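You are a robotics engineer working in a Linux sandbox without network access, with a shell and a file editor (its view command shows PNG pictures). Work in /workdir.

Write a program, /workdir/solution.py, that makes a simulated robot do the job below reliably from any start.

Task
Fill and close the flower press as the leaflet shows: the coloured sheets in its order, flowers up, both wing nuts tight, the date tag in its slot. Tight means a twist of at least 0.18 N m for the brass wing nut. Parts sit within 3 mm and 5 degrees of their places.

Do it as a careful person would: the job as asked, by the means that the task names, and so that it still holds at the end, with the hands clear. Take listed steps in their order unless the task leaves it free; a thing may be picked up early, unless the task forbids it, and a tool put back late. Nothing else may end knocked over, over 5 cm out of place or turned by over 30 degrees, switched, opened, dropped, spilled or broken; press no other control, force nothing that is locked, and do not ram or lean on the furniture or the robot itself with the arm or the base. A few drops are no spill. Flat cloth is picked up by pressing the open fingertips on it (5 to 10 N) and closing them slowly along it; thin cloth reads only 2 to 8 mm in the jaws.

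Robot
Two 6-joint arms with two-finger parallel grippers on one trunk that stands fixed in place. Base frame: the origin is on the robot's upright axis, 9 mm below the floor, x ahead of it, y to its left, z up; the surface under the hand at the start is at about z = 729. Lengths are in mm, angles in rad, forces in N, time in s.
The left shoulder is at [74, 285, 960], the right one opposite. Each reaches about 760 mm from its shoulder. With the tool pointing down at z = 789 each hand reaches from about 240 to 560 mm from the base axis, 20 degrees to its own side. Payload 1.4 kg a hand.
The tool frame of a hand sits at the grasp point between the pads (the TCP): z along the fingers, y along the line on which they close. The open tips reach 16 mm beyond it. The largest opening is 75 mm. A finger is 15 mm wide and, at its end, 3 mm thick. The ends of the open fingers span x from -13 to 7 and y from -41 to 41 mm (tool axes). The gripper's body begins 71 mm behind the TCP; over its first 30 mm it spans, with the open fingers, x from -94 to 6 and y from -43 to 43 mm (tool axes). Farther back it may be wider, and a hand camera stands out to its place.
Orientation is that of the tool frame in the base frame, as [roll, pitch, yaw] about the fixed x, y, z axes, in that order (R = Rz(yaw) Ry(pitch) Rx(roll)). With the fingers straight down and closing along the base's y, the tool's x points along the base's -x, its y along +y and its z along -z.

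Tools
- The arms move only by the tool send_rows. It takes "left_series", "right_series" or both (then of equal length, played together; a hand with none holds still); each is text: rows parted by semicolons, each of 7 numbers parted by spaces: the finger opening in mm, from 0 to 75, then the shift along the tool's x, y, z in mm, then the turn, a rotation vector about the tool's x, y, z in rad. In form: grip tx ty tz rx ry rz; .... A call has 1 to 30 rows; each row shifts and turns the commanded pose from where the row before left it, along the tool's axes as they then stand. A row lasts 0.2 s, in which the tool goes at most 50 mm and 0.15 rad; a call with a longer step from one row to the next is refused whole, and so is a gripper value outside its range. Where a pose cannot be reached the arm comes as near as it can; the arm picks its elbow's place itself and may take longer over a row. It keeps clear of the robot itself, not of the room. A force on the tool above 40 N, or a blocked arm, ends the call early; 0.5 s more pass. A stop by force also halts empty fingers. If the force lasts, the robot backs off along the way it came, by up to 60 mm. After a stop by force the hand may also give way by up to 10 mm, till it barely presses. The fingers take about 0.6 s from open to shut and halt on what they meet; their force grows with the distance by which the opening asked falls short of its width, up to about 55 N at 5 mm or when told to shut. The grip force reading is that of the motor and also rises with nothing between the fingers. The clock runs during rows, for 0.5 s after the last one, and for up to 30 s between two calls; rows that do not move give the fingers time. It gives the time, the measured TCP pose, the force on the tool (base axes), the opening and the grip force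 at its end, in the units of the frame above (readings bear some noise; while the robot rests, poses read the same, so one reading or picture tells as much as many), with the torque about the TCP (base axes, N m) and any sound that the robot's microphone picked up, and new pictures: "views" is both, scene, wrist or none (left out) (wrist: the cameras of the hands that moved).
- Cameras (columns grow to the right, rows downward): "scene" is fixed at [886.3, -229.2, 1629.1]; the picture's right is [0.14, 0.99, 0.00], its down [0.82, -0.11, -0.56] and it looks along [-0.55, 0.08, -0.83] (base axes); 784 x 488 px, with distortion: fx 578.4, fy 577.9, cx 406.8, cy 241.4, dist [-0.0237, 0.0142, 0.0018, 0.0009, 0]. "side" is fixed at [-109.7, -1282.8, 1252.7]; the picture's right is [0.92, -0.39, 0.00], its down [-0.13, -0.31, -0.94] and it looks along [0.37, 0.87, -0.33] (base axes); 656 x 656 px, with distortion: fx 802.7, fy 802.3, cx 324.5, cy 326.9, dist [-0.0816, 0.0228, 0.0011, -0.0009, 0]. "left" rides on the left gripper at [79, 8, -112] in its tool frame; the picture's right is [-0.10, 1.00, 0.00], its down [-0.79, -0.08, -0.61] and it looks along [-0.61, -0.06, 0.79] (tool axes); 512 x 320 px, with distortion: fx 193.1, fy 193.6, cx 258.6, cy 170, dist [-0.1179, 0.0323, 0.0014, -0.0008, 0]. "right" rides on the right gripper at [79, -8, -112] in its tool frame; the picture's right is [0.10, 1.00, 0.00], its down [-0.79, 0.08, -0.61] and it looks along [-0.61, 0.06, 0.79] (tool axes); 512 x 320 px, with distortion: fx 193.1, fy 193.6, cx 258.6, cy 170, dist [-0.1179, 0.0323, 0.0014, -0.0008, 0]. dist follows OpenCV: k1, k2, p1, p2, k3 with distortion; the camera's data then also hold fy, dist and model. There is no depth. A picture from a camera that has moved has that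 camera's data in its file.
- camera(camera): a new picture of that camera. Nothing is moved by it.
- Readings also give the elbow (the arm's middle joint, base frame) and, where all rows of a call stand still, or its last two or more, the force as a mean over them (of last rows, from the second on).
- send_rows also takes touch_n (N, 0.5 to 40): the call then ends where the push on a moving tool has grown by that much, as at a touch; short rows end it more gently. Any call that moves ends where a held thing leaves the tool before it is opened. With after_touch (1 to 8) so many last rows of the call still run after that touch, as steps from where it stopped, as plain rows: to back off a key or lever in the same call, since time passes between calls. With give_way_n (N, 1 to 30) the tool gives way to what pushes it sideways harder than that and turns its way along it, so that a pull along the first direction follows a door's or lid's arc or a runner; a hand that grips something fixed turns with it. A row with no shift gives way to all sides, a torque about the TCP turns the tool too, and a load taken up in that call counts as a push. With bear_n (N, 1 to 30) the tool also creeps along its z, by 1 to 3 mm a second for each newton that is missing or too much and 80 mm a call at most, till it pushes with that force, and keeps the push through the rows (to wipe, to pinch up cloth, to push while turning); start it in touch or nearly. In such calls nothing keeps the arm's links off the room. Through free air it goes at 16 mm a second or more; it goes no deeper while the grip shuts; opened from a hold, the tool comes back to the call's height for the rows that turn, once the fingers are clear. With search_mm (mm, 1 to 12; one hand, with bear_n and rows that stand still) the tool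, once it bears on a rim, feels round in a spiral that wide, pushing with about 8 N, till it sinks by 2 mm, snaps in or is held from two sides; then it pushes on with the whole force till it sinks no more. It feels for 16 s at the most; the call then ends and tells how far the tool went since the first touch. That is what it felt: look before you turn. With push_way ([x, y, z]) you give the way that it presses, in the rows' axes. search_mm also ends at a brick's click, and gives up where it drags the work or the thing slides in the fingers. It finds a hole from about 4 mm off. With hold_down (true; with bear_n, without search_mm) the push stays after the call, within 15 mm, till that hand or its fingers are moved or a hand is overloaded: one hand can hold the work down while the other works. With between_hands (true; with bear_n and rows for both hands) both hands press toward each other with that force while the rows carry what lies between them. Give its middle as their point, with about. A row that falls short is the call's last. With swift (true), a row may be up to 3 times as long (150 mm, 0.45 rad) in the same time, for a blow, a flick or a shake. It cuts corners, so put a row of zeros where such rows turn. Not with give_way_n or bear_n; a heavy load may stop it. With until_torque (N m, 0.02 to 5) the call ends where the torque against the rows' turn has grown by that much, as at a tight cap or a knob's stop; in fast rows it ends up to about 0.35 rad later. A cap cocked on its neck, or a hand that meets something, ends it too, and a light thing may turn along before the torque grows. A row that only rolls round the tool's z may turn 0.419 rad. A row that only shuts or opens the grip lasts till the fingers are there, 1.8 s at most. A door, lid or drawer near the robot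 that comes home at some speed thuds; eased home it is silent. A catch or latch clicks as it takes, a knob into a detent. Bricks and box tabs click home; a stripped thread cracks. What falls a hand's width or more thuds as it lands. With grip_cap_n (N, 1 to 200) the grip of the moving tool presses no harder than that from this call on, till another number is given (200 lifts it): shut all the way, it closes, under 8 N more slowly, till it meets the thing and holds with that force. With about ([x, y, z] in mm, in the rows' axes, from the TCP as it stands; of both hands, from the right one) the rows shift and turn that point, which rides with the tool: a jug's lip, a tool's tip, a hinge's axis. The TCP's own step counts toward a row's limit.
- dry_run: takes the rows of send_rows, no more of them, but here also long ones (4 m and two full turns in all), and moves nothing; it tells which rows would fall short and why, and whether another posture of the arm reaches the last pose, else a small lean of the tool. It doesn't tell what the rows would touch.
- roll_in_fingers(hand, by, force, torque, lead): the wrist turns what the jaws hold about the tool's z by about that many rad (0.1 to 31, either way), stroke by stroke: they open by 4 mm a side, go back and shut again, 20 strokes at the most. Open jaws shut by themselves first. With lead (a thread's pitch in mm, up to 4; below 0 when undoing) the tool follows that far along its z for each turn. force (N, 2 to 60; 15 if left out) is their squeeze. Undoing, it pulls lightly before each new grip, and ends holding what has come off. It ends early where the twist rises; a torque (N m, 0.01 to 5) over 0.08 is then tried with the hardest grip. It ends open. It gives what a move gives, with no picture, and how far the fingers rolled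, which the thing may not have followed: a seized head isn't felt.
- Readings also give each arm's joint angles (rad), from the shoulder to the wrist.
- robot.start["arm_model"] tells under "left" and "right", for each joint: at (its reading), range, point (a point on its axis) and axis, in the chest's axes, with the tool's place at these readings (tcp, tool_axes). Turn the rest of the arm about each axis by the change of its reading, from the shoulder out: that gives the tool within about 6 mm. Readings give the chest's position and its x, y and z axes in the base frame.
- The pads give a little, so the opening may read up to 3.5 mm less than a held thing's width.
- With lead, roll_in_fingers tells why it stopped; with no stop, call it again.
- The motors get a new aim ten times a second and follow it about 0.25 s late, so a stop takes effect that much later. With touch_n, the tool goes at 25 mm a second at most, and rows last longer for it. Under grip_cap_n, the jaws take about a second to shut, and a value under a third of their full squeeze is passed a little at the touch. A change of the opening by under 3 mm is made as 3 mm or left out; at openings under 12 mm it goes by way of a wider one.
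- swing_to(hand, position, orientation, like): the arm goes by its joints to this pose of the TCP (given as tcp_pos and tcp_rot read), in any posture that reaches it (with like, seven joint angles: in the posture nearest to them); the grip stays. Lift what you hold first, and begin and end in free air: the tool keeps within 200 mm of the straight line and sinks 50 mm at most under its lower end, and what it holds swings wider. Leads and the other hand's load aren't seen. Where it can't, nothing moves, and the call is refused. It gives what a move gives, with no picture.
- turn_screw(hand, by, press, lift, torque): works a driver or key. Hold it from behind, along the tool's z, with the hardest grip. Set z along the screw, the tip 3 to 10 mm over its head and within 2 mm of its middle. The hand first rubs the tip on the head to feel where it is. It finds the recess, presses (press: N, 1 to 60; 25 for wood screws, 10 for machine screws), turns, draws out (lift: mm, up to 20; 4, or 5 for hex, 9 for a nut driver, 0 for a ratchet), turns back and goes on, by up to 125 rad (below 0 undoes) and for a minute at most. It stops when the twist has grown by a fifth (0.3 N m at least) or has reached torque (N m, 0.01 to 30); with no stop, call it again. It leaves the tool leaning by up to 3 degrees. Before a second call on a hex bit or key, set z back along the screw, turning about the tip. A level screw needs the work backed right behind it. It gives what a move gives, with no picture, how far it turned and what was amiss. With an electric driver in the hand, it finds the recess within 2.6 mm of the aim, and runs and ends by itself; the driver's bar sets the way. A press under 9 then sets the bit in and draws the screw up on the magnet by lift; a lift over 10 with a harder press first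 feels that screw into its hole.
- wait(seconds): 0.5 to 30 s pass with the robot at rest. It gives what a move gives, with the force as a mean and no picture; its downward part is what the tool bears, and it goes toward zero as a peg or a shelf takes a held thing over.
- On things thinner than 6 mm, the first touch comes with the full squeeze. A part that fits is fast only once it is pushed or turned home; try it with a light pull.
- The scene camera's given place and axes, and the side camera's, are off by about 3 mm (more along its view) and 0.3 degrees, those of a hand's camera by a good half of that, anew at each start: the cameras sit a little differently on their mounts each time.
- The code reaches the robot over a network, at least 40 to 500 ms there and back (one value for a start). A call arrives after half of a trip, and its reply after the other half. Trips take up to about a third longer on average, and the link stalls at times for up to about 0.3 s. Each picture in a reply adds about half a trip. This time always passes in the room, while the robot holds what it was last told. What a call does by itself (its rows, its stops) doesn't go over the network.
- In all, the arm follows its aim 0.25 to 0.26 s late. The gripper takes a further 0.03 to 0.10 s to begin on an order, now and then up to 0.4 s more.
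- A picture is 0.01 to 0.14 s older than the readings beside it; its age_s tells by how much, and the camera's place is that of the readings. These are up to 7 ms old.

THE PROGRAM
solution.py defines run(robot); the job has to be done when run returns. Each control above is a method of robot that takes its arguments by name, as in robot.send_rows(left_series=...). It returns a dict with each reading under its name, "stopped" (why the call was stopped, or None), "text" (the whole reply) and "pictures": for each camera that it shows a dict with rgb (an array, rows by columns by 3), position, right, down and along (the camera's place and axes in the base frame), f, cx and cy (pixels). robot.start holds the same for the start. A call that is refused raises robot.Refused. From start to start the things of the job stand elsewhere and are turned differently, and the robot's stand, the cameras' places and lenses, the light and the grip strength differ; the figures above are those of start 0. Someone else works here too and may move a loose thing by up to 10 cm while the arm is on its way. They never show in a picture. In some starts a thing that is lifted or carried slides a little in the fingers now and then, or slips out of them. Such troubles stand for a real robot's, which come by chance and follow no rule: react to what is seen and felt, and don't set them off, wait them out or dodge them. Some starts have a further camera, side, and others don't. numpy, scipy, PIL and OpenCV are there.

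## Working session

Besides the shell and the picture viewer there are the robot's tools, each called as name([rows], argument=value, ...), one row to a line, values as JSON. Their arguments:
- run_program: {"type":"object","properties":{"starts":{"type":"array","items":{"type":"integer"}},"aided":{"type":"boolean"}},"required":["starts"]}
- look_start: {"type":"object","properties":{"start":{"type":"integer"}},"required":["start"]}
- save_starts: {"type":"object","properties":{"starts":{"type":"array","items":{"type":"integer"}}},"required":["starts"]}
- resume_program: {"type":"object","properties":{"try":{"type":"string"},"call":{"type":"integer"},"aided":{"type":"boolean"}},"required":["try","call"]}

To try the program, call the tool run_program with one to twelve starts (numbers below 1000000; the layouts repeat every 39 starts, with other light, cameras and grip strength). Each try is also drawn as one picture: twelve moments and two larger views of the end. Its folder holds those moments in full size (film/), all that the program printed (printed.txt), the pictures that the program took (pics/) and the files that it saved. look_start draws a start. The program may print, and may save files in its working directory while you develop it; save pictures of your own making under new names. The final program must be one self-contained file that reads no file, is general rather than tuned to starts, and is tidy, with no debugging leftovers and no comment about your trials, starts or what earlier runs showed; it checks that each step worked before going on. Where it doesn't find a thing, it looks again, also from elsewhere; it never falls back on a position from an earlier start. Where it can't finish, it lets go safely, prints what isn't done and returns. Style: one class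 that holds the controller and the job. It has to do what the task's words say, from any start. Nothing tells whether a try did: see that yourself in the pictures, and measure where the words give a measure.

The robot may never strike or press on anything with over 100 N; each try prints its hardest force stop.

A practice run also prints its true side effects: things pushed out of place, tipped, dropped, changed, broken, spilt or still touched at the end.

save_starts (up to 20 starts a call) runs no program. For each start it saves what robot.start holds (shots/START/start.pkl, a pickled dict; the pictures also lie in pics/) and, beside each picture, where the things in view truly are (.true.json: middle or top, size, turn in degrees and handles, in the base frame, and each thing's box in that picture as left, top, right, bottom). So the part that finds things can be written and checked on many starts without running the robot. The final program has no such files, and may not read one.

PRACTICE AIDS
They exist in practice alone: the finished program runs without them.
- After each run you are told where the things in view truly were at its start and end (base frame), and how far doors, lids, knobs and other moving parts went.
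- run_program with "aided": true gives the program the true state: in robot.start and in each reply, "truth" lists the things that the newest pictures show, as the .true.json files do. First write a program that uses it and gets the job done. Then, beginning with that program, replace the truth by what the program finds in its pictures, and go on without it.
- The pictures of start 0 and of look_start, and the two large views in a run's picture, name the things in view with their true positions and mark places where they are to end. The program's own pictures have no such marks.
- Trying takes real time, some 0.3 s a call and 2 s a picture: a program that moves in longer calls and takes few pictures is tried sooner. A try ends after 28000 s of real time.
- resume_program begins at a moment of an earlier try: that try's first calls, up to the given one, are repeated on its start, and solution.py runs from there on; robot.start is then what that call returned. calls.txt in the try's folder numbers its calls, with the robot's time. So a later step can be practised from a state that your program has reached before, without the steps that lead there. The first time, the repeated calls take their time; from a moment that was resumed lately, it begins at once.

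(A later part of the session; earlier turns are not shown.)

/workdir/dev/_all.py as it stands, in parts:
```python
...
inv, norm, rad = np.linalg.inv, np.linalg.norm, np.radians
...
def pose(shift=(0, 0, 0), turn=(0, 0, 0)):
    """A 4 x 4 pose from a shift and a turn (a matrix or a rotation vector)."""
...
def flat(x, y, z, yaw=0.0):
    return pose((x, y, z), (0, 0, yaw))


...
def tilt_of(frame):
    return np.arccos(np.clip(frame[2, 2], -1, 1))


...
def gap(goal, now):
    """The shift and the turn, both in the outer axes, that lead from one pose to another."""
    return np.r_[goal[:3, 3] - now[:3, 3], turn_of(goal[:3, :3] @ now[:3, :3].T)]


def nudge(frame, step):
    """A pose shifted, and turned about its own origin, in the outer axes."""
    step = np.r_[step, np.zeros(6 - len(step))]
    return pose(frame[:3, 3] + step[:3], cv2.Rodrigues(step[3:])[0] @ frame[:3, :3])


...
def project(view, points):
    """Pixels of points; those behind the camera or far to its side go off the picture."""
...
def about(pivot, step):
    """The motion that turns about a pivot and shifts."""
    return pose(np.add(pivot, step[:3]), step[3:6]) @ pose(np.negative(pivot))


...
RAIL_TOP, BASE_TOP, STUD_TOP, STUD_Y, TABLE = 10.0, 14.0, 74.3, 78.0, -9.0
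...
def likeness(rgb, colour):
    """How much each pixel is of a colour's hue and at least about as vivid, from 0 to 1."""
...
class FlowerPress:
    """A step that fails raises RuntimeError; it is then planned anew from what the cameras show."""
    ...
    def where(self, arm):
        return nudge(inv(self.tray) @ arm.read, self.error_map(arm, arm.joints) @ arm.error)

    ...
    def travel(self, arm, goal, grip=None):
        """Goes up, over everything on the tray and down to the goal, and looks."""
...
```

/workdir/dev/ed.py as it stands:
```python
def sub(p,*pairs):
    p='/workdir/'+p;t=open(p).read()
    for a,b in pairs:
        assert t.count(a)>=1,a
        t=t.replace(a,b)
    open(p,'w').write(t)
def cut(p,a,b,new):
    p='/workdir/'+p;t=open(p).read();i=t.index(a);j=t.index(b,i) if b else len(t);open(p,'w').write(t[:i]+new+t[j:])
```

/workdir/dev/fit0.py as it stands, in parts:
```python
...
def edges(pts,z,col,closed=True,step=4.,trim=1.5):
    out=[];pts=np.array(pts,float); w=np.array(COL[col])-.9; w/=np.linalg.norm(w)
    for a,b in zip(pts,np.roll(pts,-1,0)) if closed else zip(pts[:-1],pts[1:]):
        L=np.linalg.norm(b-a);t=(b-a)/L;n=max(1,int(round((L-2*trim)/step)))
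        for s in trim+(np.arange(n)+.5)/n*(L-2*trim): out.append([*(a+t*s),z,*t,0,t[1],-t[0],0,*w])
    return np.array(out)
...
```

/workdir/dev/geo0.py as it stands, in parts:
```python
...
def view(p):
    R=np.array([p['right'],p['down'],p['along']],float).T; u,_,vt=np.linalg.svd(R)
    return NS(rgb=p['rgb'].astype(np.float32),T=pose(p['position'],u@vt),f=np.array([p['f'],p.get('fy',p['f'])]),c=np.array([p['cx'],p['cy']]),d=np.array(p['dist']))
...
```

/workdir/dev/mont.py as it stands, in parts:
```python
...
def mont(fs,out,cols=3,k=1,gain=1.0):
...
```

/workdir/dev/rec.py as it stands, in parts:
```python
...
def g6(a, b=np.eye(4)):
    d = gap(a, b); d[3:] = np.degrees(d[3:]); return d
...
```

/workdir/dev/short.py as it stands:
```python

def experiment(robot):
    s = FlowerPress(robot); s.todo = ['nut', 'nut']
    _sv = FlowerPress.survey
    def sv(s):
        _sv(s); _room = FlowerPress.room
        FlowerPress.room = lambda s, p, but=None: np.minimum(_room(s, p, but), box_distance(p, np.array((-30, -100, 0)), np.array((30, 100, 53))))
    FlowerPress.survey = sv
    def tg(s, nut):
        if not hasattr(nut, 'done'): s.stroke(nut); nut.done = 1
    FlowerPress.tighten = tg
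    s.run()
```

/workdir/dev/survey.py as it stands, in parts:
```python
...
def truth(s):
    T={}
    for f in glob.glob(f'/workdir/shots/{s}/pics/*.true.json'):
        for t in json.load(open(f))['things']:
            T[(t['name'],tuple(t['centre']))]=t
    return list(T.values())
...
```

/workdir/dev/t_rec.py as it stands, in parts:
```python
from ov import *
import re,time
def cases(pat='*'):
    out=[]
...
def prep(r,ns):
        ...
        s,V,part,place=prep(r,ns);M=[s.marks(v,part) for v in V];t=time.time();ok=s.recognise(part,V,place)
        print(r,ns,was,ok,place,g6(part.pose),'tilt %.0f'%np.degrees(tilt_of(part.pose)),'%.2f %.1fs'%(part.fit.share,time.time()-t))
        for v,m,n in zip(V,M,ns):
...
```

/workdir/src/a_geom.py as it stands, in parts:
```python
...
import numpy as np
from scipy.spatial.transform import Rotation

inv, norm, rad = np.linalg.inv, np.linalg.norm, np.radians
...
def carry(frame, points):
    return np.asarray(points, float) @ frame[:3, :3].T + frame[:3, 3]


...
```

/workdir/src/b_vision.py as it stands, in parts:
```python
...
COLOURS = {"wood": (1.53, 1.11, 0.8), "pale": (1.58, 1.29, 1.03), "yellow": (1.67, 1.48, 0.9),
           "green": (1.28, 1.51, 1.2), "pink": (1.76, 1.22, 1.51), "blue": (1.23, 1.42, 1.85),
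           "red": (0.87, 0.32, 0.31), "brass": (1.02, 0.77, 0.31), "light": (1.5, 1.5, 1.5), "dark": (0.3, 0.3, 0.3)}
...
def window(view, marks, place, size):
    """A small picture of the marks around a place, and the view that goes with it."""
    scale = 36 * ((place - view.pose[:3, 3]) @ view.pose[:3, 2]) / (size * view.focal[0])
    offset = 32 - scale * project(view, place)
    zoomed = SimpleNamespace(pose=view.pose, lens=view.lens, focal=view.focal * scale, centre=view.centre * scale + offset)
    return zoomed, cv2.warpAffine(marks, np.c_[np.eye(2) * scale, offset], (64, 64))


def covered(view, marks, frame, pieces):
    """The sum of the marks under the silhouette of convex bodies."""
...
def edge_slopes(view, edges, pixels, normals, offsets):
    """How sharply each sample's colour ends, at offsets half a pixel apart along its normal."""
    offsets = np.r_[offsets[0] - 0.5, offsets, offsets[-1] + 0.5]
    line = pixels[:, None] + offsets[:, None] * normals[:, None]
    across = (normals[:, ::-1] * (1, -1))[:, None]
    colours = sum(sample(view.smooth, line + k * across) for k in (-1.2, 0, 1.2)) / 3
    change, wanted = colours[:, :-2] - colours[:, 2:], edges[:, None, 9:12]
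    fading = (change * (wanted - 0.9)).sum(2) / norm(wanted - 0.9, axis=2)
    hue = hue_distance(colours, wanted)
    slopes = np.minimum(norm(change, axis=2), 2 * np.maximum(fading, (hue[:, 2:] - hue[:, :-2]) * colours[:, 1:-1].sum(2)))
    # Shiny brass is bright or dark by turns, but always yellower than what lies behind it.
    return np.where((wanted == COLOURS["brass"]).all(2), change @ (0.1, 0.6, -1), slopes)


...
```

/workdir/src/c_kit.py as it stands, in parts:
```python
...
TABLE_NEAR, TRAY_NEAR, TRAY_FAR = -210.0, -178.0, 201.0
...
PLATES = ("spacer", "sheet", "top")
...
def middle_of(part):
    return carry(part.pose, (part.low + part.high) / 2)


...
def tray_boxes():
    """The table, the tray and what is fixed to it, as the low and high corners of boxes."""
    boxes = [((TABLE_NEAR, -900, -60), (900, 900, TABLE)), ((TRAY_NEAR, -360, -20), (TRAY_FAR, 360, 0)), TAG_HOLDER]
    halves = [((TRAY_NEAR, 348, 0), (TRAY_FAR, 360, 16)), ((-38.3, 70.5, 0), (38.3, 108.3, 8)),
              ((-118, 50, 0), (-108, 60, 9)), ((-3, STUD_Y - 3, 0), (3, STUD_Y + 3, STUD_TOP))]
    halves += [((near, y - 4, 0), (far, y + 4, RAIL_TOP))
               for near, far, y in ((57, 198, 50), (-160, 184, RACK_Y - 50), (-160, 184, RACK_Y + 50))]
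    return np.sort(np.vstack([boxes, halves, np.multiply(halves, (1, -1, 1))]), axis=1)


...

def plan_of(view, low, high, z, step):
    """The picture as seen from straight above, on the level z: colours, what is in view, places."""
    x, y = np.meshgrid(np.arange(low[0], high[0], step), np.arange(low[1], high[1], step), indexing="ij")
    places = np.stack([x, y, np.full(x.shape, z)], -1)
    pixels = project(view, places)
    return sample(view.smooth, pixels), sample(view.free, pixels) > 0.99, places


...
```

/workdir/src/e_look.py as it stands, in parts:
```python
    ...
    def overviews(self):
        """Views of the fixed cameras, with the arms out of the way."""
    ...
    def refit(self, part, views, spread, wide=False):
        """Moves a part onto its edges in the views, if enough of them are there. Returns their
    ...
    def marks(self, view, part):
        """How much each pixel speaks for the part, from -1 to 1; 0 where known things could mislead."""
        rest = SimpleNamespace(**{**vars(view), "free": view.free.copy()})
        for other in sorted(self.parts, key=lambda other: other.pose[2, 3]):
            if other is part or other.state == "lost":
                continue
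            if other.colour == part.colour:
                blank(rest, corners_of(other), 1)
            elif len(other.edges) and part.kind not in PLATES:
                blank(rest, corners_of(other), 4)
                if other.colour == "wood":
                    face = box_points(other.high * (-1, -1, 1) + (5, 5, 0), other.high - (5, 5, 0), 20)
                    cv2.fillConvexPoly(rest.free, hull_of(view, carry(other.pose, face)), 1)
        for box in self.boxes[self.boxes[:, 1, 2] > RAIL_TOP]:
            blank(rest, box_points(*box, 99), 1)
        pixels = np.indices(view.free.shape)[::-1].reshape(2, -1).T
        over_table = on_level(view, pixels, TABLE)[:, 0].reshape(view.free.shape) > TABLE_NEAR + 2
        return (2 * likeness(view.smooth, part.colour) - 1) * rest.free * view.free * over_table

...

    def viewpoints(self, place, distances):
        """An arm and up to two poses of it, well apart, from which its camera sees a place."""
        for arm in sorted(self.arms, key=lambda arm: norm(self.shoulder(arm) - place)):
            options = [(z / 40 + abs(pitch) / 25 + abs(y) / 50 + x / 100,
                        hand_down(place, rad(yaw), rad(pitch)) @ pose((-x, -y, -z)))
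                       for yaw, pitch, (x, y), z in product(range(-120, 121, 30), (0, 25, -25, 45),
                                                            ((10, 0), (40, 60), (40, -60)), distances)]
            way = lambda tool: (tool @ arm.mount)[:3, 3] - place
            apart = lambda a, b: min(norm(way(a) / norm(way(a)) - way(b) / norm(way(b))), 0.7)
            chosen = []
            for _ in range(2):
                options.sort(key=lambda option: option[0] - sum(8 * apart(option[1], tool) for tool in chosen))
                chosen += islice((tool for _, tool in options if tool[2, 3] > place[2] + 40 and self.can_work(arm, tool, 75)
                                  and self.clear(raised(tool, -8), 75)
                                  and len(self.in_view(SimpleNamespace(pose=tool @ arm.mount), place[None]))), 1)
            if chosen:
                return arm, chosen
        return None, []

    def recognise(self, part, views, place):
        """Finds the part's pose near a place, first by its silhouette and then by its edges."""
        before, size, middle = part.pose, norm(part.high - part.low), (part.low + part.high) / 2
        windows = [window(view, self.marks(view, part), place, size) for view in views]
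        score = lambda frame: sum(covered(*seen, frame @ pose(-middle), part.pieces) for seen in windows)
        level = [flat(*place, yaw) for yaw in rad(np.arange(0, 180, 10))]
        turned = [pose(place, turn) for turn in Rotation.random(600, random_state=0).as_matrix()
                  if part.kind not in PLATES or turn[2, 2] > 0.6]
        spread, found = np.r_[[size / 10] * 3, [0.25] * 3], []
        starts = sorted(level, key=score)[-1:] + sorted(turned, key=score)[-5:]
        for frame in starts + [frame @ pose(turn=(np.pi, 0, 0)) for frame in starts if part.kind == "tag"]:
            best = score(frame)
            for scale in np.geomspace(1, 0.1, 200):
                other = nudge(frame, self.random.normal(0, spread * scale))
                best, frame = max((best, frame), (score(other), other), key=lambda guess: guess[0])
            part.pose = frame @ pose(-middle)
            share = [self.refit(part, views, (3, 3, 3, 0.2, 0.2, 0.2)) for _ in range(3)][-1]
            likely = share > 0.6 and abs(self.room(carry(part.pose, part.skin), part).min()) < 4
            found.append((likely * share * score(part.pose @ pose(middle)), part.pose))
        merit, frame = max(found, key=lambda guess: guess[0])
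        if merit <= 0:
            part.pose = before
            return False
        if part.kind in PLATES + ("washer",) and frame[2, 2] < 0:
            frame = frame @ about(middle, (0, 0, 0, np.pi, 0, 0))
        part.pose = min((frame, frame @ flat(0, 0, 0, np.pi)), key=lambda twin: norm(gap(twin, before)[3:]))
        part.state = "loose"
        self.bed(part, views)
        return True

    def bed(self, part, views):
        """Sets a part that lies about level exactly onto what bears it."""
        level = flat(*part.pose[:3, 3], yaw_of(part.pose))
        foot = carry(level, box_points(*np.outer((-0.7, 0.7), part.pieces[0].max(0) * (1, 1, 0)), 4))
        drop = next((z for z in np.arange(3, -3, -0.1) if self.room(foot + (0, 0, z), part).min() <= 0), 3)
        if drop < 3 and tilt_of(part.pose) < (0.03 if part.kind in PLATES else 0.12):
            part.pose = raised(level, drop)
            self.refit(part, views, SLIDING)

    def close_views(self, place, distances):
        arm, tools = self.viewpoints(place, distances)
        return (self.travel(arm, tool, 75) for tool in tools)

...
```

View /workdir/v/m.png

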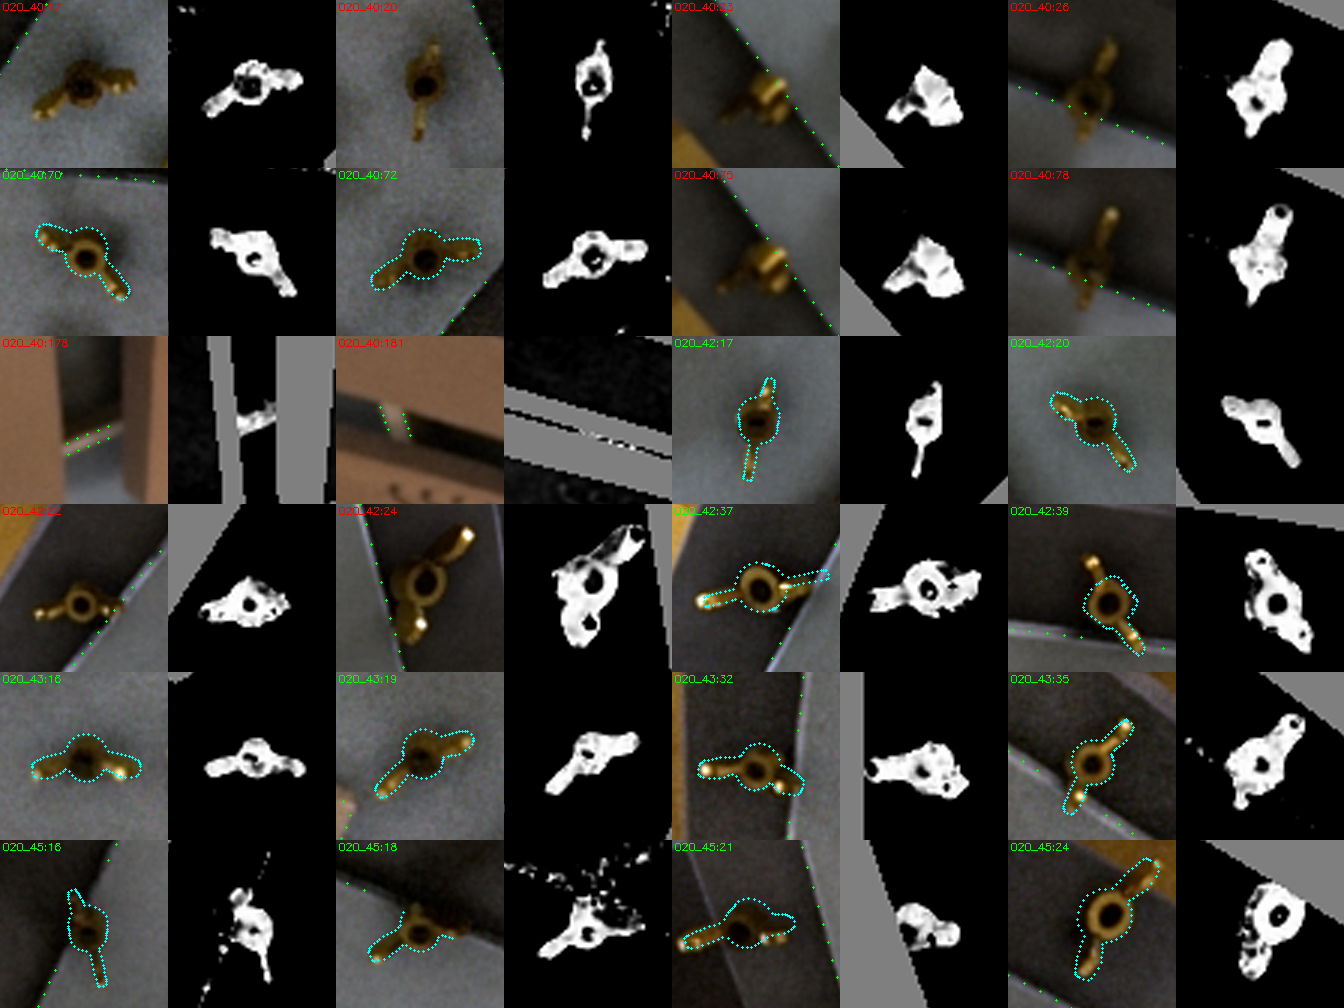

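```bash
cd /workdir/dev && cat > t_mk.py <<'E'
from t_rec import *
from scipy import ndimage
ims=[]
for r,ns,was in [c for p in sys.argv[1:] for c in cases(p) if c[1][1]<100]:
    s,V,part,place=prep(r,ns)
    if place[0]>-170 and was: continue
    for v,n in zip(V,ns):
        x,y=project(v,place).astype(int);P=lambda a:np.pad(a,[(28,28),(28,28)]+[(0,0)]*(a.ndim-2))[y:y+56,x:x+56]
        rgb=v.smooth;Y=rgb@np.float32((.45,.55,-1));L=likeness(rgb,'brass')
        top=cv2.dilate(Y,np.ones((5,5)));a=np.clip((Y-np.clip(.5*top,4,14))/4+.5,0,1);b=np.clip((Y/(rgb.mean(2)+3)-.25)/.2,0,1)
        g=lambda m:np.repeat(np.clip(m*255,0,255).astype(np.uint8)[...,None],3,2)
        for im in (np.clip(v.bal*1.5,0,255).astype(np.uint8),g(Y/30),g(L),g(a*b)): ims.append(cv2.resize(P(im),None,fx=2,fy=2,interpolation=cv2.INTER_CUBIC))
        cv2.putText(ims[-4],'%s:%d'%(r,n),(2,10),0,.35,(0,255,0),1)
mont(ims,'/workdir/v/m.png',12)
E
python3 t_mk.py '020_start4*'
```

```text
(no output)
```

View /workdir/v/m.png

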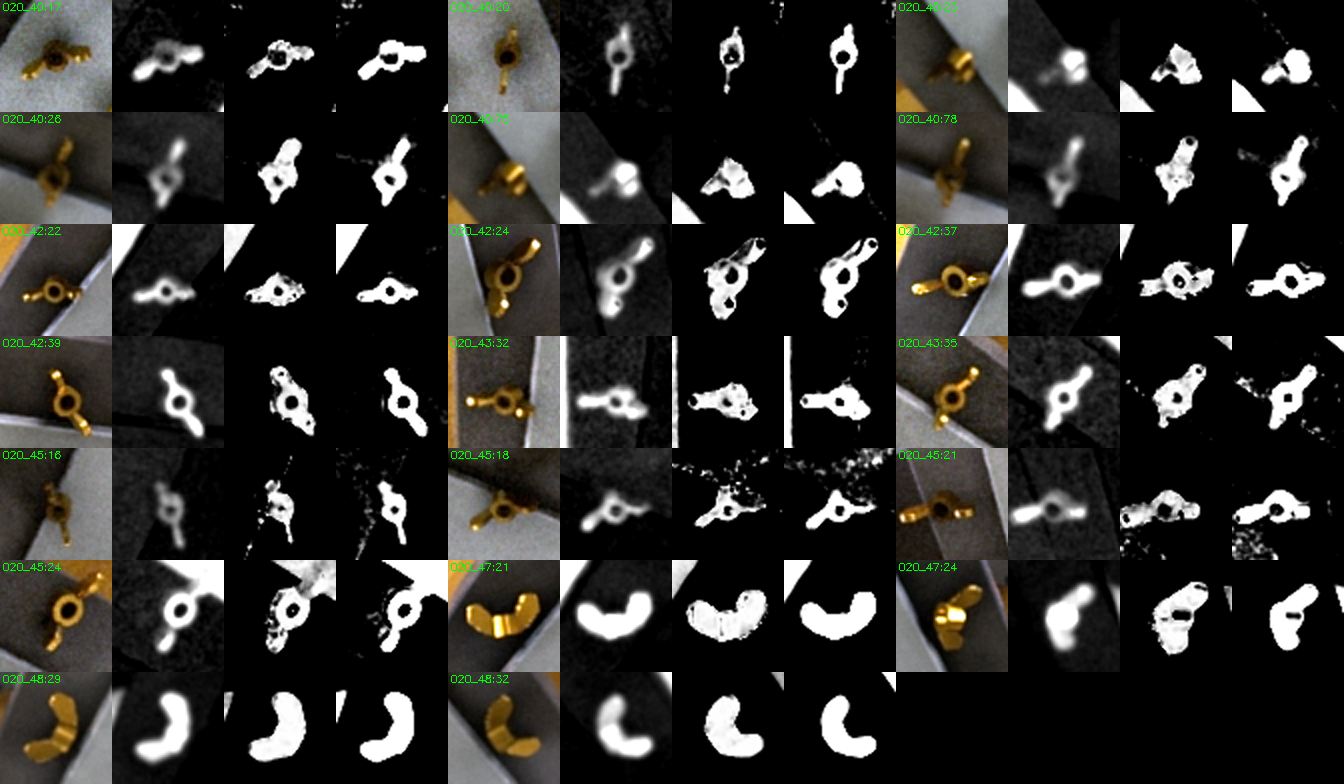

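```bash
cd /workdir/dev && cat t16.py | head -30; cat survey.py | head -20; cat > /tmp/e.py <<'E'
from ed import *
sub('src/a_geom.py',("from scipy.spatial","from scipy.ndimage import binary_fill_holes\nfrom scipy.spatial"))
sub('src/c_kit.py',('''def plan_of(''','''def brassiness(rgb):
    """Likeness to brass without the halo that it has on a dark ground, and with holes and glints."""
    yellow = rgb @ np.float32((0.45, 0.55, -1))
    rim = np.clip(0.5 * cv2.dilate(yellow, np.ones((5, 5))), 4, 14)
    brass = likeness(rgb, "brass") * np.clip((yellow - rim) / 4 + 0.5, 0, 1)
    small = cv2.morphologyEx(brass, cv2.MORPH_CLOSE, np.ones((11, 11)))
    return np.maximum(brass, small * (binary_fill_holes(brass > 0.3) & (cv2.erode(small, np.ones((3, 3))) > 0.3)))


def plan_of('''))
sub('src/e_look.py',('''        return (2 * likeness(view.smooth, part.colour) - 1) * rest.free''','''        alike = brassiness(view.smooth) if part.colour == "brass" else likeness(view.smooth, part.colour)
        return (2 * alike - 1) * rest.free'''))
sub('src/b_vision.py',('''    return np.where((wanted == COLOURS["brass"]).all(2), change @ (0.1, 0.6, -1), slopes)''','''    on_dark = np.clip((45 - colours[:, -1:].mean(2)) / 15, 0, 1)
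    yellower = change @ (0.1, 0.6, -1) + on_dark * (change @ (0.5, 0.2, 0))
    return np.where((wanted == COLOURS["brass"]).all(2), yellower, slopes)'''))
sub('dev/t_rec.py',("        print(r,ns,was,ok,place,g6(part.pose),","""        T=min((t for t in truth(int(r.split('_')[1])%39) if 'nut' in t['name']),key=lambda t:norm((carry(inv(s.tray),t['centre'])-place)[:2]))
        W=[window(v,m,place,norm(part.high-part.low)) for v,m in zip(V,M)];sc=[covered(*w,part.pose,part.pieces) for w in W];po=[np.maximum(w[1],0).sum() for w in W]
        print(r,ns,int(was),int(ok),middle_of(part)-carry(inv(s.tray),T['centre']),np.round(sc),np.round(po),'T',T['tilt'],"""),("import re,time","import re,time\nfrom survey import truth"))
E
PYTHONPATH=. python3 /tmp/e.py; python3 t_rec.py '020_start4*'
```

```text
import ov,lib
from ov import *
D=[]
for r,lo,hi in(('016_39',309,363),('017_39',0,241),('019_44',363,440),('019_46',330,425),('019_47',327,460),('019_45',20,60)):
    N=[int(f[-8:-4]) for f in sorted(glob.glob(rdir(r)+'/v*.pkl'))];N=[n for n in N if lo<n<hi]
    for n in N[::max(1,len(N)//30)]:
        s,v=load(r,n)
        for p in s.parts:
            if p.colour=='brass' and p.state!='lost' and norm(p.pose[:3,3]-v.tool[:3,3])<(70 if r!='019_45' else 110):
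                e=s.edges_of(v,p)
                if len(e)>20:D.append((p.kind+('W' if p.pose[2,3]>50 else 'G'),v,e,middle_of(p),r))
def mk(f):
    def es(view, edges, pixels, normals, offsets):
        offsets = np.r_[offsets[0] - 0.5, offsets, offsets[-1] + 0.5]
        line = pixels[:, None] + offsets[:, None] * normals[:, None]
        across = (normals[:, ::-1] * (1, -1))[:, None]
        c = sum(sample(view.smooth, line + k * across) for k in (-1.2, 0, 1.2)) / 3
        return f(c[:, :-2],c[:, 2:])
    return es
lg=lambda c:np.log(c+8)*45
y=(.15,.5,-.8);sh=lambda c:(c[...,2]+3)/(c.sum(-1)+9)
V={'mw':lambda a,b:np.maximum((a-b)@y,(a-b)@(0,0,-.8)*np.clip(b@(1,0,-1)/30-.2,0,1)),
'mr':lambda a,b:np.maximum((a-b)@y,(a-b)@(0,0,-.8)*np.clip((b[:,-1:]@(1,-1,0)-6)/8,0,1)),
'mix':lambda a,b:(lambda w:(a-b)@y*(1-w)+w*((a-b)@(0,.2,-1)))(np.clip((b[:,-1:]@(1,-1,0)-6)/8,0,1)),
'mid':lambda a,b:(a-b)@(.05,.5,-1),'mid2':lambda a,b:(a-b)@(.1,.6,-1),
'sh':lambda a,b:(sh(b)-sh(a))*(a+b).sum(-1)*.7}
for k,f in V.items():
    lib.edge_slopes=mk(f);R={}
    for kind,v,e,m,r in D:
        a=fit_edges([(v,e)],m,(.4,.4,.4,.01,.01,.05),(3,2,2));o=[]
import json,glob,pickle,numpy as np
def truth(s):
    T={}
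    for f in glob.glob(f'/workdir/shots/{s}/pics/*.true.json'):
        for t in json.load(open(f))['things']:
            T[(t['name'],tuple(t['centre']))]=t
    return list(T.values())
if __name__=='__main__':
  for s in range(40):
    T=truth(s); st=pickle.load(open(f'shots/{s}/start.pkl','rb'))
    b=[t for t in T if t['name']=='flower press base'][0]
    c=np.array(b['centre']); a=np.radians(b['yaw']+90)
    R=np.array([[np.cos(a),np.sin(a)],[-np.sin(a),np.cos(a)]])
    print(s,'base',c,b['yaw'],b['foot_top_z'],'n',len(T),'scene',st['pictures']['scene']['position'],st['pictures']['scene']['f'],st['pictures']['scene']['rgb'].shape,'side' in st['pictures'] and st['pictures']['side']['position'])
    o=[]
    for t in sorted(T,key=lambda t:t['name']):
        p=R@(np.array(t['centre'])-c)[:2]
        o.append(f"{t['name'].replace('brass ','').replace('flower press ','')[:4]}({p[0]:.0f},{p[1]:.0f},{t['foot_top_z'][0]-b['foot_top_z'][0]:.0f};{t['yaw']-b['yaw']:.0f}{'' if not t['tilt'] else ' T%d'%t['tilt']})")
    print('   ',' '.join(o))
020_40 [17, 20] 0 1 [-0.56 -0.02 -0.51] [22. 56.] [112. 107.] T 0 tilt 0 0.90 0.8s
020_40 [23, 26] 0 1 [-0.62 -0.27  1.41] [ 85. 151.] [129. 185.] T 50 tilt 50 0.46 0.8s
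020_40 [70, 72] 1 1 [-0.6  -0.43 -0.52] [ 82. 132.] [144. 175.] T 0 tilt 0 0.89 0.8s
020_40 [75, 78] 0 1 [-0.43 -0.2   1.86] [121. 117.] [152. 164.] T 50 tilt 47 0.80 0.8s
020_40 [178, 181] 0 0 [156.55  51.99  -0.5 ] [0. 0.] [52.  1.] T 0 tilt 0 0.27 0.8s
020_42 [17, 20] 1 1 [0.25 0.51 0.45] [61. 77.] [111. 124.] T 0 tilt 0 0.97 0.8s
020_42 [22, 24] 0 1 [-0.17 -0.02  2.05] [130. 139.] [164. 198.] T 12 tilt 12 0.49 0.8s
020_42 [37, 39] 1 1 [0.08 1.   4.34] [119. 124.] [163. 167.] T 12 tilt 13 0.67 0.8s
020_43 [16, 19] 1 1 [-0.74  0.13  0.43] [47. 98.] [135. 149.] T 0 tilt 0 0.91 0.8s
020_43 [32, 35] 1 0 [189.83 138.67   7.5 ] [0. 0.] [216. 215.] T 21 tilt 0 0.70 0.8s
020_45 [16, 18] 1 1 [-0.48  0.27 -0.5 ] [59. 29.] [109. 120.] T 0 tilt 0 0.95 0.8s
020_45 [21, 24] 0 0 [ 202.22 -166.1     8.5 ] [0. 0.] [ 66. 144.] T 0 tilt 0 0.39 0.8s
020_47 [16, 18] 1 1 [ 0.6  -0.12 -0.59] [61. 50.] [132. 100.] T 0 tilt 0 0.88 0.8s
020_47 [21, 24] 1 1 [0.11 0.08 0.23] [300. 258.] [323. 272.] T 119 tilt 119 0.97 0.8s
020_48 [17, 20] 1 1 [ 0.08 -0.34 -0.56] [ 53. 124.] [117. 172.] T 0 tilt 0 0.93 0.8s
020_48 [29, 32] 1 1 [0.81 0.38 0.4 ] [280. 243.] [294. 256.] T 96 tilt 98 0.94 0.8s
```

View /workdir/v/m.png

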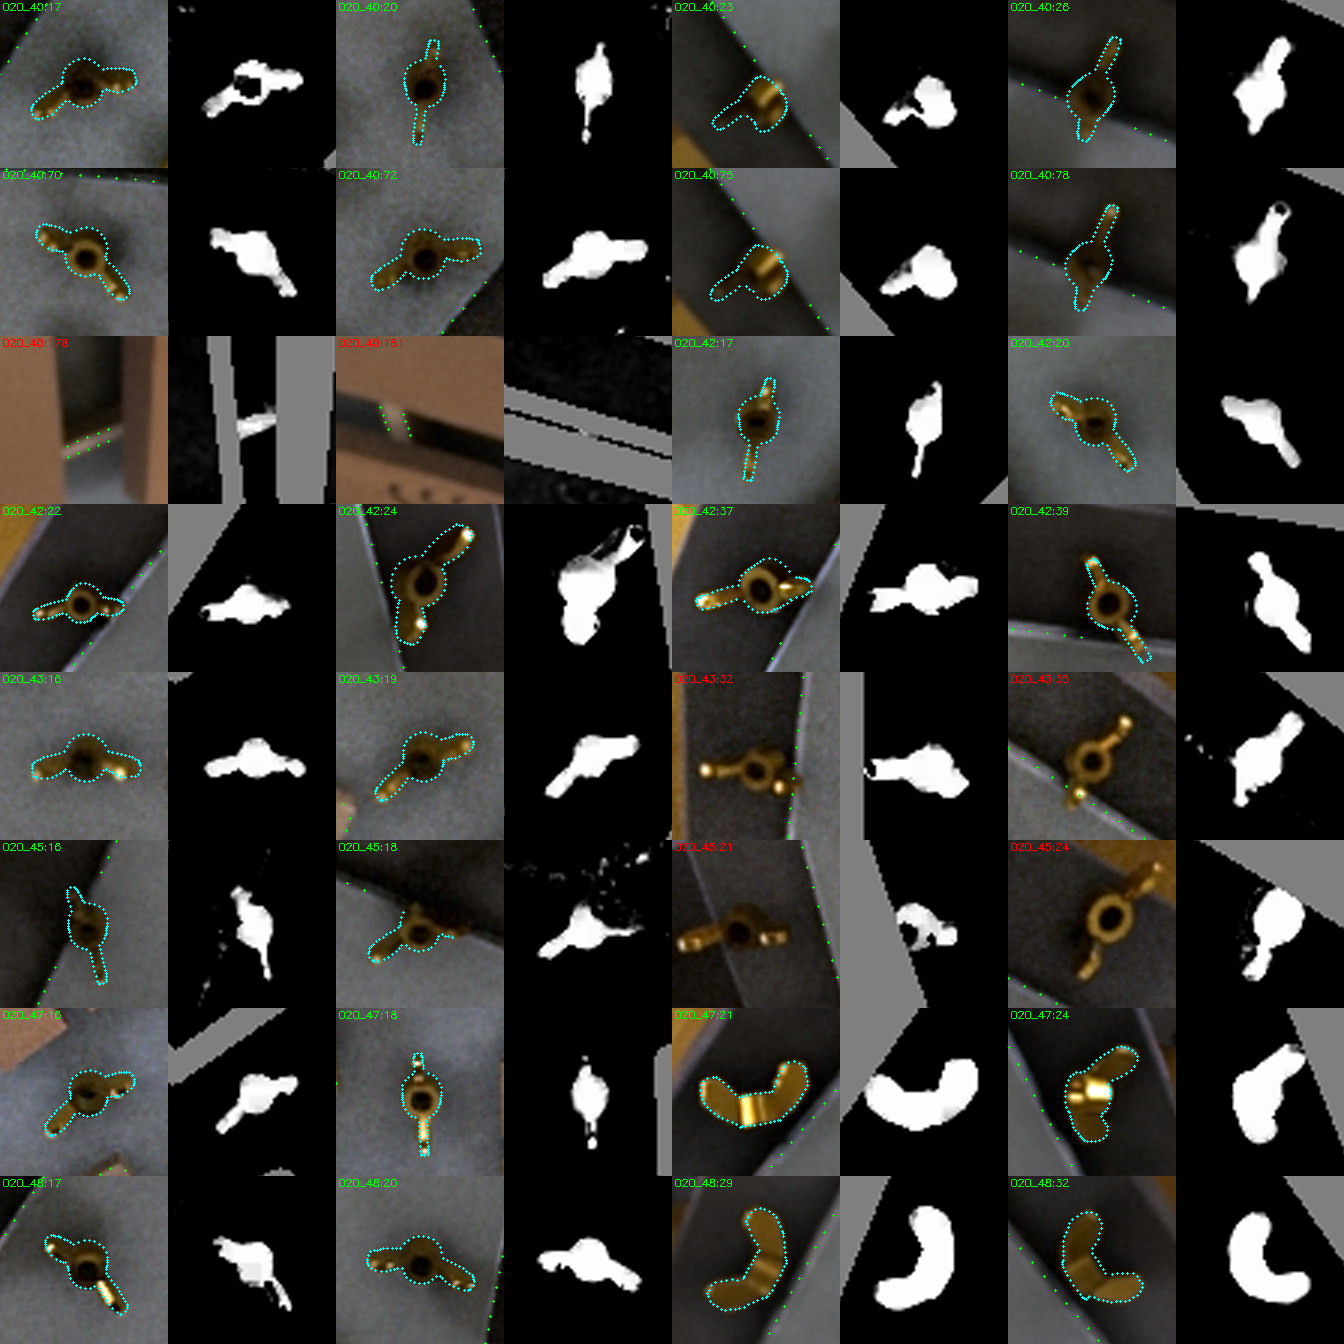

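```bash
cd /workdir/dev && cat > /tmp/e.py <<'E'
from ed import *
sub('src/c_kit.py',('''    rim = np.clip(0.5 * cv2.dilate(yellow, np.ones((5, 5))), 4, 14)
    brass = likeness(rgb, "brass") * np.clip((yellow - rim) / 4 + 0.5, 0, 1)
    small = cv2.morphologyEx(brass, cv2.MORPH_CLOSE, np.ones((11, 11)))
    return np.maximum(brass, small * (binary_fill_holes(brass > 0.3) & (cv2.erode(small, np.ones((3, 3))) > 0.3)))
''','''    rim = np.clip(0.55 * cv2.dilate(yellow, np.ones((5, 5))), 5, 18)
    brass = np.minimum(2.5 * cv2.blur(likeness(rgb, "brass"), (3, 3)), 1) * np.clip((yellow - rim) / 4 + 0.5, 0, 1)
    return np.maximum(brass, cv2.morphologyEx(brass, cv2.MORPH_CLOSE, np.ones((11, 11))) * binary_fill_holes(brass > 0.3))
'''),("((TRAY_NEAR, -360, -20), (TRAY_FAR, 360, 0))","((TRAY_NEAR - 1.5, -360, -20), (TRAY_FAR + 1.5, 360, 0))"))
cut('src/e_look.py','''            share = [self.refit(part, views, (3, 3, 3''','''        merit, frame''','''            if part.kind not in PLATES:
                self.ground(part, views)
            share = [self.refit(part, views, (3, 3, z, 0.2, 0.2, 0.2)) for z in (size / 50, size / 50)][-1]
            if share and self.ground(part, views):
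                share = self.refit(part, views, (2, 2, 0.05, 0.1, 0.1, 0.1))
                found.append(((share > 0.45) * share * score(part.pose @ pose(middle)), part.pose))
''')
sub('src/e_look.py',("merit, frame = max(found, key=lambda guess: guess[0])","merit, frame = max(found, key=lambda guess: guess[0], default=(0, None))"),
('''    def bed(self''','''    def ground(self, part, views):
        """Slides a part along the line of sight till it touches something. Returns whether it does."""
        away = middle_of(part) - np.mean([view.pose[:3, 3] for view in views], 0)
        for slide in np.arange(-4, 7, 0.5):
            frame = nudge(part.pose, away / norm(away) * slide)
            room = self.room(carry(frame, part.skin), part).min()
            if room < 0.2:
                part.pose = frame if slide > -4 else part.pose
                return room > -3.5
        return False

    def bed(self'''))
E
PYTHONPATH=. python3 /tmp/e.py; python3 t_rec.py '020_start4*' '019*' '016_start4[45]'
```

```text
020_40 [17, 20] 0 1 [-0.57 -0.02 -0.51] [104. 124.] [161. 146.] T 0 tilt 0 0.90 0.9s
020_40 [23, 26] 0 1 [-0.63 -0.24  1.  ] [105. 159.] [142. 181.] T 50 tilt 50 0.54 0.8s
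020_40 [70, 72] 1 1 [-0.6  -0.44 -0.51] [138. 173.] [179. 201.] T 0 tilt 0 0.89 0.9s
020_40 [75, 78] 0 1 [ 0.95  0.54 -1.17] [ 45. 160.] [166. 177.] T 50 tilt 164 0.57 0.8s
020_40 [178, 181] 0 0 [185.46  -9.54   4.5 ] [0. 0.] [ 0. 27.] T 50 tilt 0 0.32 0.7s
020_42 [17, 20] 1 1 [0.25 0.51 0.49] [113. 158.] [145. 187.] T 0 tilt 0 0.97 0.8s
020_42 [22, 24] 0 1 [-0.29  0.05  1.56] [148. 168.] [189. 209.] T 12 tilt 12 0.61 0.8s
020_42 [37, 39] 1 1 [-0.16  0.09  1.36] [124. 122.] [163. 164.] T 12 tilt 12 0.66 0.8s
020_43 [16, 19] 1 1 [-0.73  0.13  0.45] [118. 148.] [174. 183.] T 0 tilt 0 0.90 0.9s
020_43 [32, 35] 1 1 [0.71 0.95 0.05] [100. 204.] [216. 213.] T 21 tilt 25 0.80 0.8s
020_45 [16, 18] 1 1 [-0.51  0.31 -0.57] [125.  84.] [152. 159.] T 0 tilt 0 0.93 0.8s
020_45 [21, 24] 0 1 [ 0.51  0.41 -0.53] [49. 82.] [ 95. 135.] T 0 tilt 0 0.49 0.8s
020_47 [16, 18] 1 1 [ 0.57 -0.11 -0.59] [123. 104.] [169. 136.] T 0 tilt 0 0.88 0.9s
020_47 [21, 24] 1 1 [ 0.26  0.1  -0.22] [301. 248.] [319. 267.] T 119 tilt 118 0.94 0.9s
020_48 [17, 20] 1 1 [ 0.1  -0.34 -0.54] [ 45. 173.] [113. 202.] T 0 tilt 0 0.93 1.0s
020_48 [29, 32] 1 1 [0.92 0.4  0.09] [263. 224.] [282. 243.] T 96 tilt 103 0.89 0.9s
019_44 [17, 20] 1 1 [ 0.11 -0.68  0.46] [ 96. 148.] [138. 178.] T 0 tilt 0 0.92 0.9s
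019_44 [28, 31] 1 1 [ 3.16 57.14  0.44] [109. 151.] [152. 184.] T 0 tilt 0 0.83 1.0s
019_45 [16, 18] 1 1 [-0.61  0.23 -0.51] [109.  72.] [146. 154.] T 0 tilt 0 0.94 0.8s
019_45 [21, 24] 0 0 [ 202.22 -166.1     8.5 ] [0. 0.] [110. 136.] T 0 tilt 0 0.44 0.8s
019_45 [27, 29] 0 0 [ 202.22 -166.1     8.5 ] [0. 0.] [ 0. 28.] T 0 tilt 0 0.36 0.8s
019_46 [17, 20] 1 1 [ 0.3   0.35 -0.51] [132. 161.] [173. 197.] T 0 tilt 0 0.86 0.9s
019_46 [23, 26] 1 1 [ 0.18 -0.67 -0.58] [160. 112.] [202. 161.] T 0 tilt 0 0.84 0.9s
019_47 [16, 18] 1 1 [ 0.51 -0.18 -0.51] [124.  98.] [171. 138.] T 0 tilt 0 0.95 0.8s
019_47 [21, 24] 1 1 [ 0.4   0.14 -0.29] [300. 241.] [319. 265.] T 119 tilt 118 0.94 0.9s
016_45 [16, 18] 0 0 [174.63 -78.97  -0.5 ] [0. 0.] [ 0. 32.] T 0 tilt 0 0.12 0.7s
016_45 [28, 30] 1 1 [-0.8  -0.23 -0.5 ] [ 60. 208.] [118. 231.] T 0 tilt 0 0.91 0.8s
016_45 [36, 38] 0 0 [174.63 -78.97  -0.5 ] [0. 0.] [  8. 762.] T 0 tilt 0 0.05 0.7s
```

```bash
cd /workdir/dev && cat > /tmp/e.py <<'E'
from ed import *
cut('src/e_look.py','''    def recognise(self''','''    def ground(self''','''    def silhouette_poses(self, part, views, place):
        """Poses near a place at which the part covers its colour in the views, and a measure of that."""
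        size, centred = norm(part.high - part.low), pose(-(part.low + part.high) / 2)
        windows = [window(view, self.marks(view, part), place, size) for view in views]
        score = lambda frame: np.mean([covered(*seen, frame, part.pieces) for seen in windows])
        turns = [turn for turn in Rotation.random(1200, random_state=0).as_matrix() if part.kind not in PLATES or turn[2, 2] > 0.6]
        frames = []
        for _ in range(2):
            level = [flat(*place, yaw) @ centred for yaw in rad(np.arange(0, 180, 10))]
            for frame in [max(level, key=score)] + sorted((pose(place, turn) @ centred for turn in turns), key=score)[-5:]:
                best = score(frame)
                for scale in np.geomspace(1, 0.1, 200):
                    other = nudge(frame @ inv(centred), self.random.normal(0, np.repeat((size / 10, 0.25), 3) * scale)) @ centred
                    best, frame = max((best, frame), (score(other), other), key=lambda guess: guess[0])
                frames.append(frame)
            place = (max(frames, key=score) @ inv(centred))[:3, 3]
        return frames, score

    def recognise(self, part, views, place):
        """Finds the part's pose near a place, first by its silhouette and then by its edges."""
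        before, found = part.pose, []
        frames, score = self.silhouette_poses(part, views, place)
        flip = about((part.low + part.high) / 2, (0, 0, 0, np.pi, 0, 0))
        for part.pose in frames + [frame @ flip for frame in frames if part.kind == "tag"]:
            if part.kind not in PLATES:
                self.ground(part, views)
            spread = (3, 3, 3 if part.kind in PLATES else 0.7, 0.2, 0.2, 0.2)
            if [self.refit(part, views, spread) for _ in range(2)][-1] and self.ground(part, views):
                share = self.refit(part, views, (2, 2, 0.05, 0.1, 0.1, 0.1))
                found.append((np.sqrt(share) * score(part.pose), part.pose))
        merit, frame = max(found, key=lambda guess: guess[0], default=(0, before))
        if merit < 15:
            part.pose = before
            return False
        if part.kind in PLATES + ("washer",) and frame[2, 2] < 0:
            frame = frame @ flip
        part.pose = min((frame, frame @ flat(0, 0, 0, np.pi)), key=lambda twin: norm(gap(twin, before)[3:]))
        part.state = "loose"
        self.bed(part, views)
        return True

''')
cut('src/e_look.py','''    def close_views(self''',None,'''    def close_views(self, place, distances, count):
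        arm, tools = self.viewpoints(place, distances, count)
        return (self.travel(arm, tool, 75) for tool in tools)

    def examine(self, part, place):
        """Looks for a part at a place from two sides, and from a third unless it is seen to lie
        level. Returns the nearest place that shows its colour."""
        sides = self.close_views(place, (90, 130) if part.kind in PLATES else (45, 80, 120), 3)
        views = list(islice(sides, 2))
        for more in chain([[]], ([view] for view in sides)):
            views += more
            traces = [trace for view in views for trace in self.traces(view, part)]
            trace = min(traces, key=lambda trace: norm(trace - place), default=place)
            if not traces or norm(trace - place) > 50 or (self.recognise(part, views, trace) and tilt_of(part.pose) < 0.01):
                break
        return trace

    def find(self, part, views=()):
        """Looks for a part where these views hint at it, or else at its last place; then everywhere."""
        part.state, tried = "lost", []
        places = (np.array([x, y, 10.0]) for x, y in product((-140, 110), (-130, -270, 130, 270)))
        everywhere = (view for place in places for view in self.close_views(place, (110, 150), 2))
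        hints = (place for view in chain(views, self.overviews(), everywhere) for place in self.traces(view, part)[:3])
        fall = np.linspace(middle_of(part), np.r_[middle_of(part)[:2], TABLE], 60)
        for place in chain([] if views else [fall[np.argmax(self.room(fall) < 5)]], hints):
            for _ in range(3):
                if sum(weight for other, weight in tried if norm(place - other) < 15) >= 1:
                    break
                trace = self.examine(part, place)
                if part.state != "lost":
                    return
                tried.append((place, 0.4 if 0 < norm(trace - place) < 15 else 1))
                place = trace
        raise LookupError(f"the {part.name} is nowhere to be seen")
''')
sub('src/e_look.py',('''    def viewpoints(self, place, distances):
        """An arm and up to two poses of it,''','''    def viewpoints(self, place, distances, count):
        """An arm and some poses of it,'''),("for _ in range(2):\n                options.sort","for _ in range(count):\n                options.sort"),
("+ abs(y) / 50 + x / 100,","+ abs(y) / 50 + x / 100 + self.random.uniform(0, 0.8),"))
sub('dev/short.py',('''    _sv = FlowerPress.survey
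    def sv(s):
        _sv(s); _room = s.room
        s.room = lambda p, but=None: np.minimum(_room(p, but), box''','''    _sv = FlowerPress.survey
    def sv(s):
        _sv(s); _room = FlowerPress.room
        FlowerPress.room = lambda s, p, but=None: np.minimum(_room(s, p, but), box'''))
E
PYTHONPATH=. python3 /tmp/e.py; python3 t_rec.py '020_start4[0235]' '019_start45' | cut -c1-110
```

```text
020_40 [17, 20] 0 1 [-0.54 -0.02 -0.59] [108. 123.] [161. 146.] T 0 tilt 0 0.90 1.9s
020_40 [23, 26] 0 1 [-0.62 -0.26  0.89] [106. 163.] [142. 181.] T 50 tilt 50 0.43 1.6s
020_40 [70, 72] 1 1 [-0.57 -0.45 -0.5 ] [138. 173.] [179. 201.] T 0 tilt 0 0.88 1.9s
020_40 [75, 78] 0 1 [-0.46 -0.19  1.37] [140. 154.] [166. 177.] T 50 tilt 48 0.51 1.6s
020_40 [178, 181] 0 0 [185.46  -9.54   4.5 ] [0. 0.] [ 0. 27.] T 50 tilt 0 0.23 1.5s
020_42 [17, 20] 1 1 [0.24 0.5  0.49] [113. 158.] [145. 187.] T 0 tilt 0 0.97 1.7s
020_42 [22, 24] 0 1 [-0.27  0.05  1.6 ] [150. 167.] [189. 209.] T 12 tilt 13 0.73 1.8s
020_42 [37, 39] 1 1 [-0.15  0.18  2.03] [124. 123.] [163. 164.] T 12 tilt 11 0.79 1.7s
020_43 [16, 19] 1 1 [-0.75  0.15  0.45] [118. 148.] [174. 183.] T 0 tilt 0 0.92 1.9s
020_43 [32, 35] 1 1 [0.7  0.97 0.  ] [ 98. 204.] [216. 213.] T 21 tilt 25 0.64 1.8s
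020_45 [16, 18] 1 1 [-0.53  0.31 -0.53] [123.  83.] [152. 159.] T 0 tilt 0 0.94 1.8s
020_45 [21, 24] 0 1 [ 0.73 -0.99  1.55] [ 49. 120.] [ 95. 135.] T 0 tilt 28 0.44 1.7s
019_45 [16, 18] 1 1 [-0.6   0.23 -0.59] [111.  72.] [146. 154.] T 0 tilt 0 0.95 1.7s
019_45 [21, 24] 0 1 [ 0.47 -0.86  1.55] [ 77. 120.] [110. 136.] T 0 tilt 26 0.48 1.8s
019_45 [27, 29] 0 0 [ 202.22 -166.1     8.5 ] [0. 0.] [ 0. 28.] T 0 tilt 0 0.12 1.5s
```

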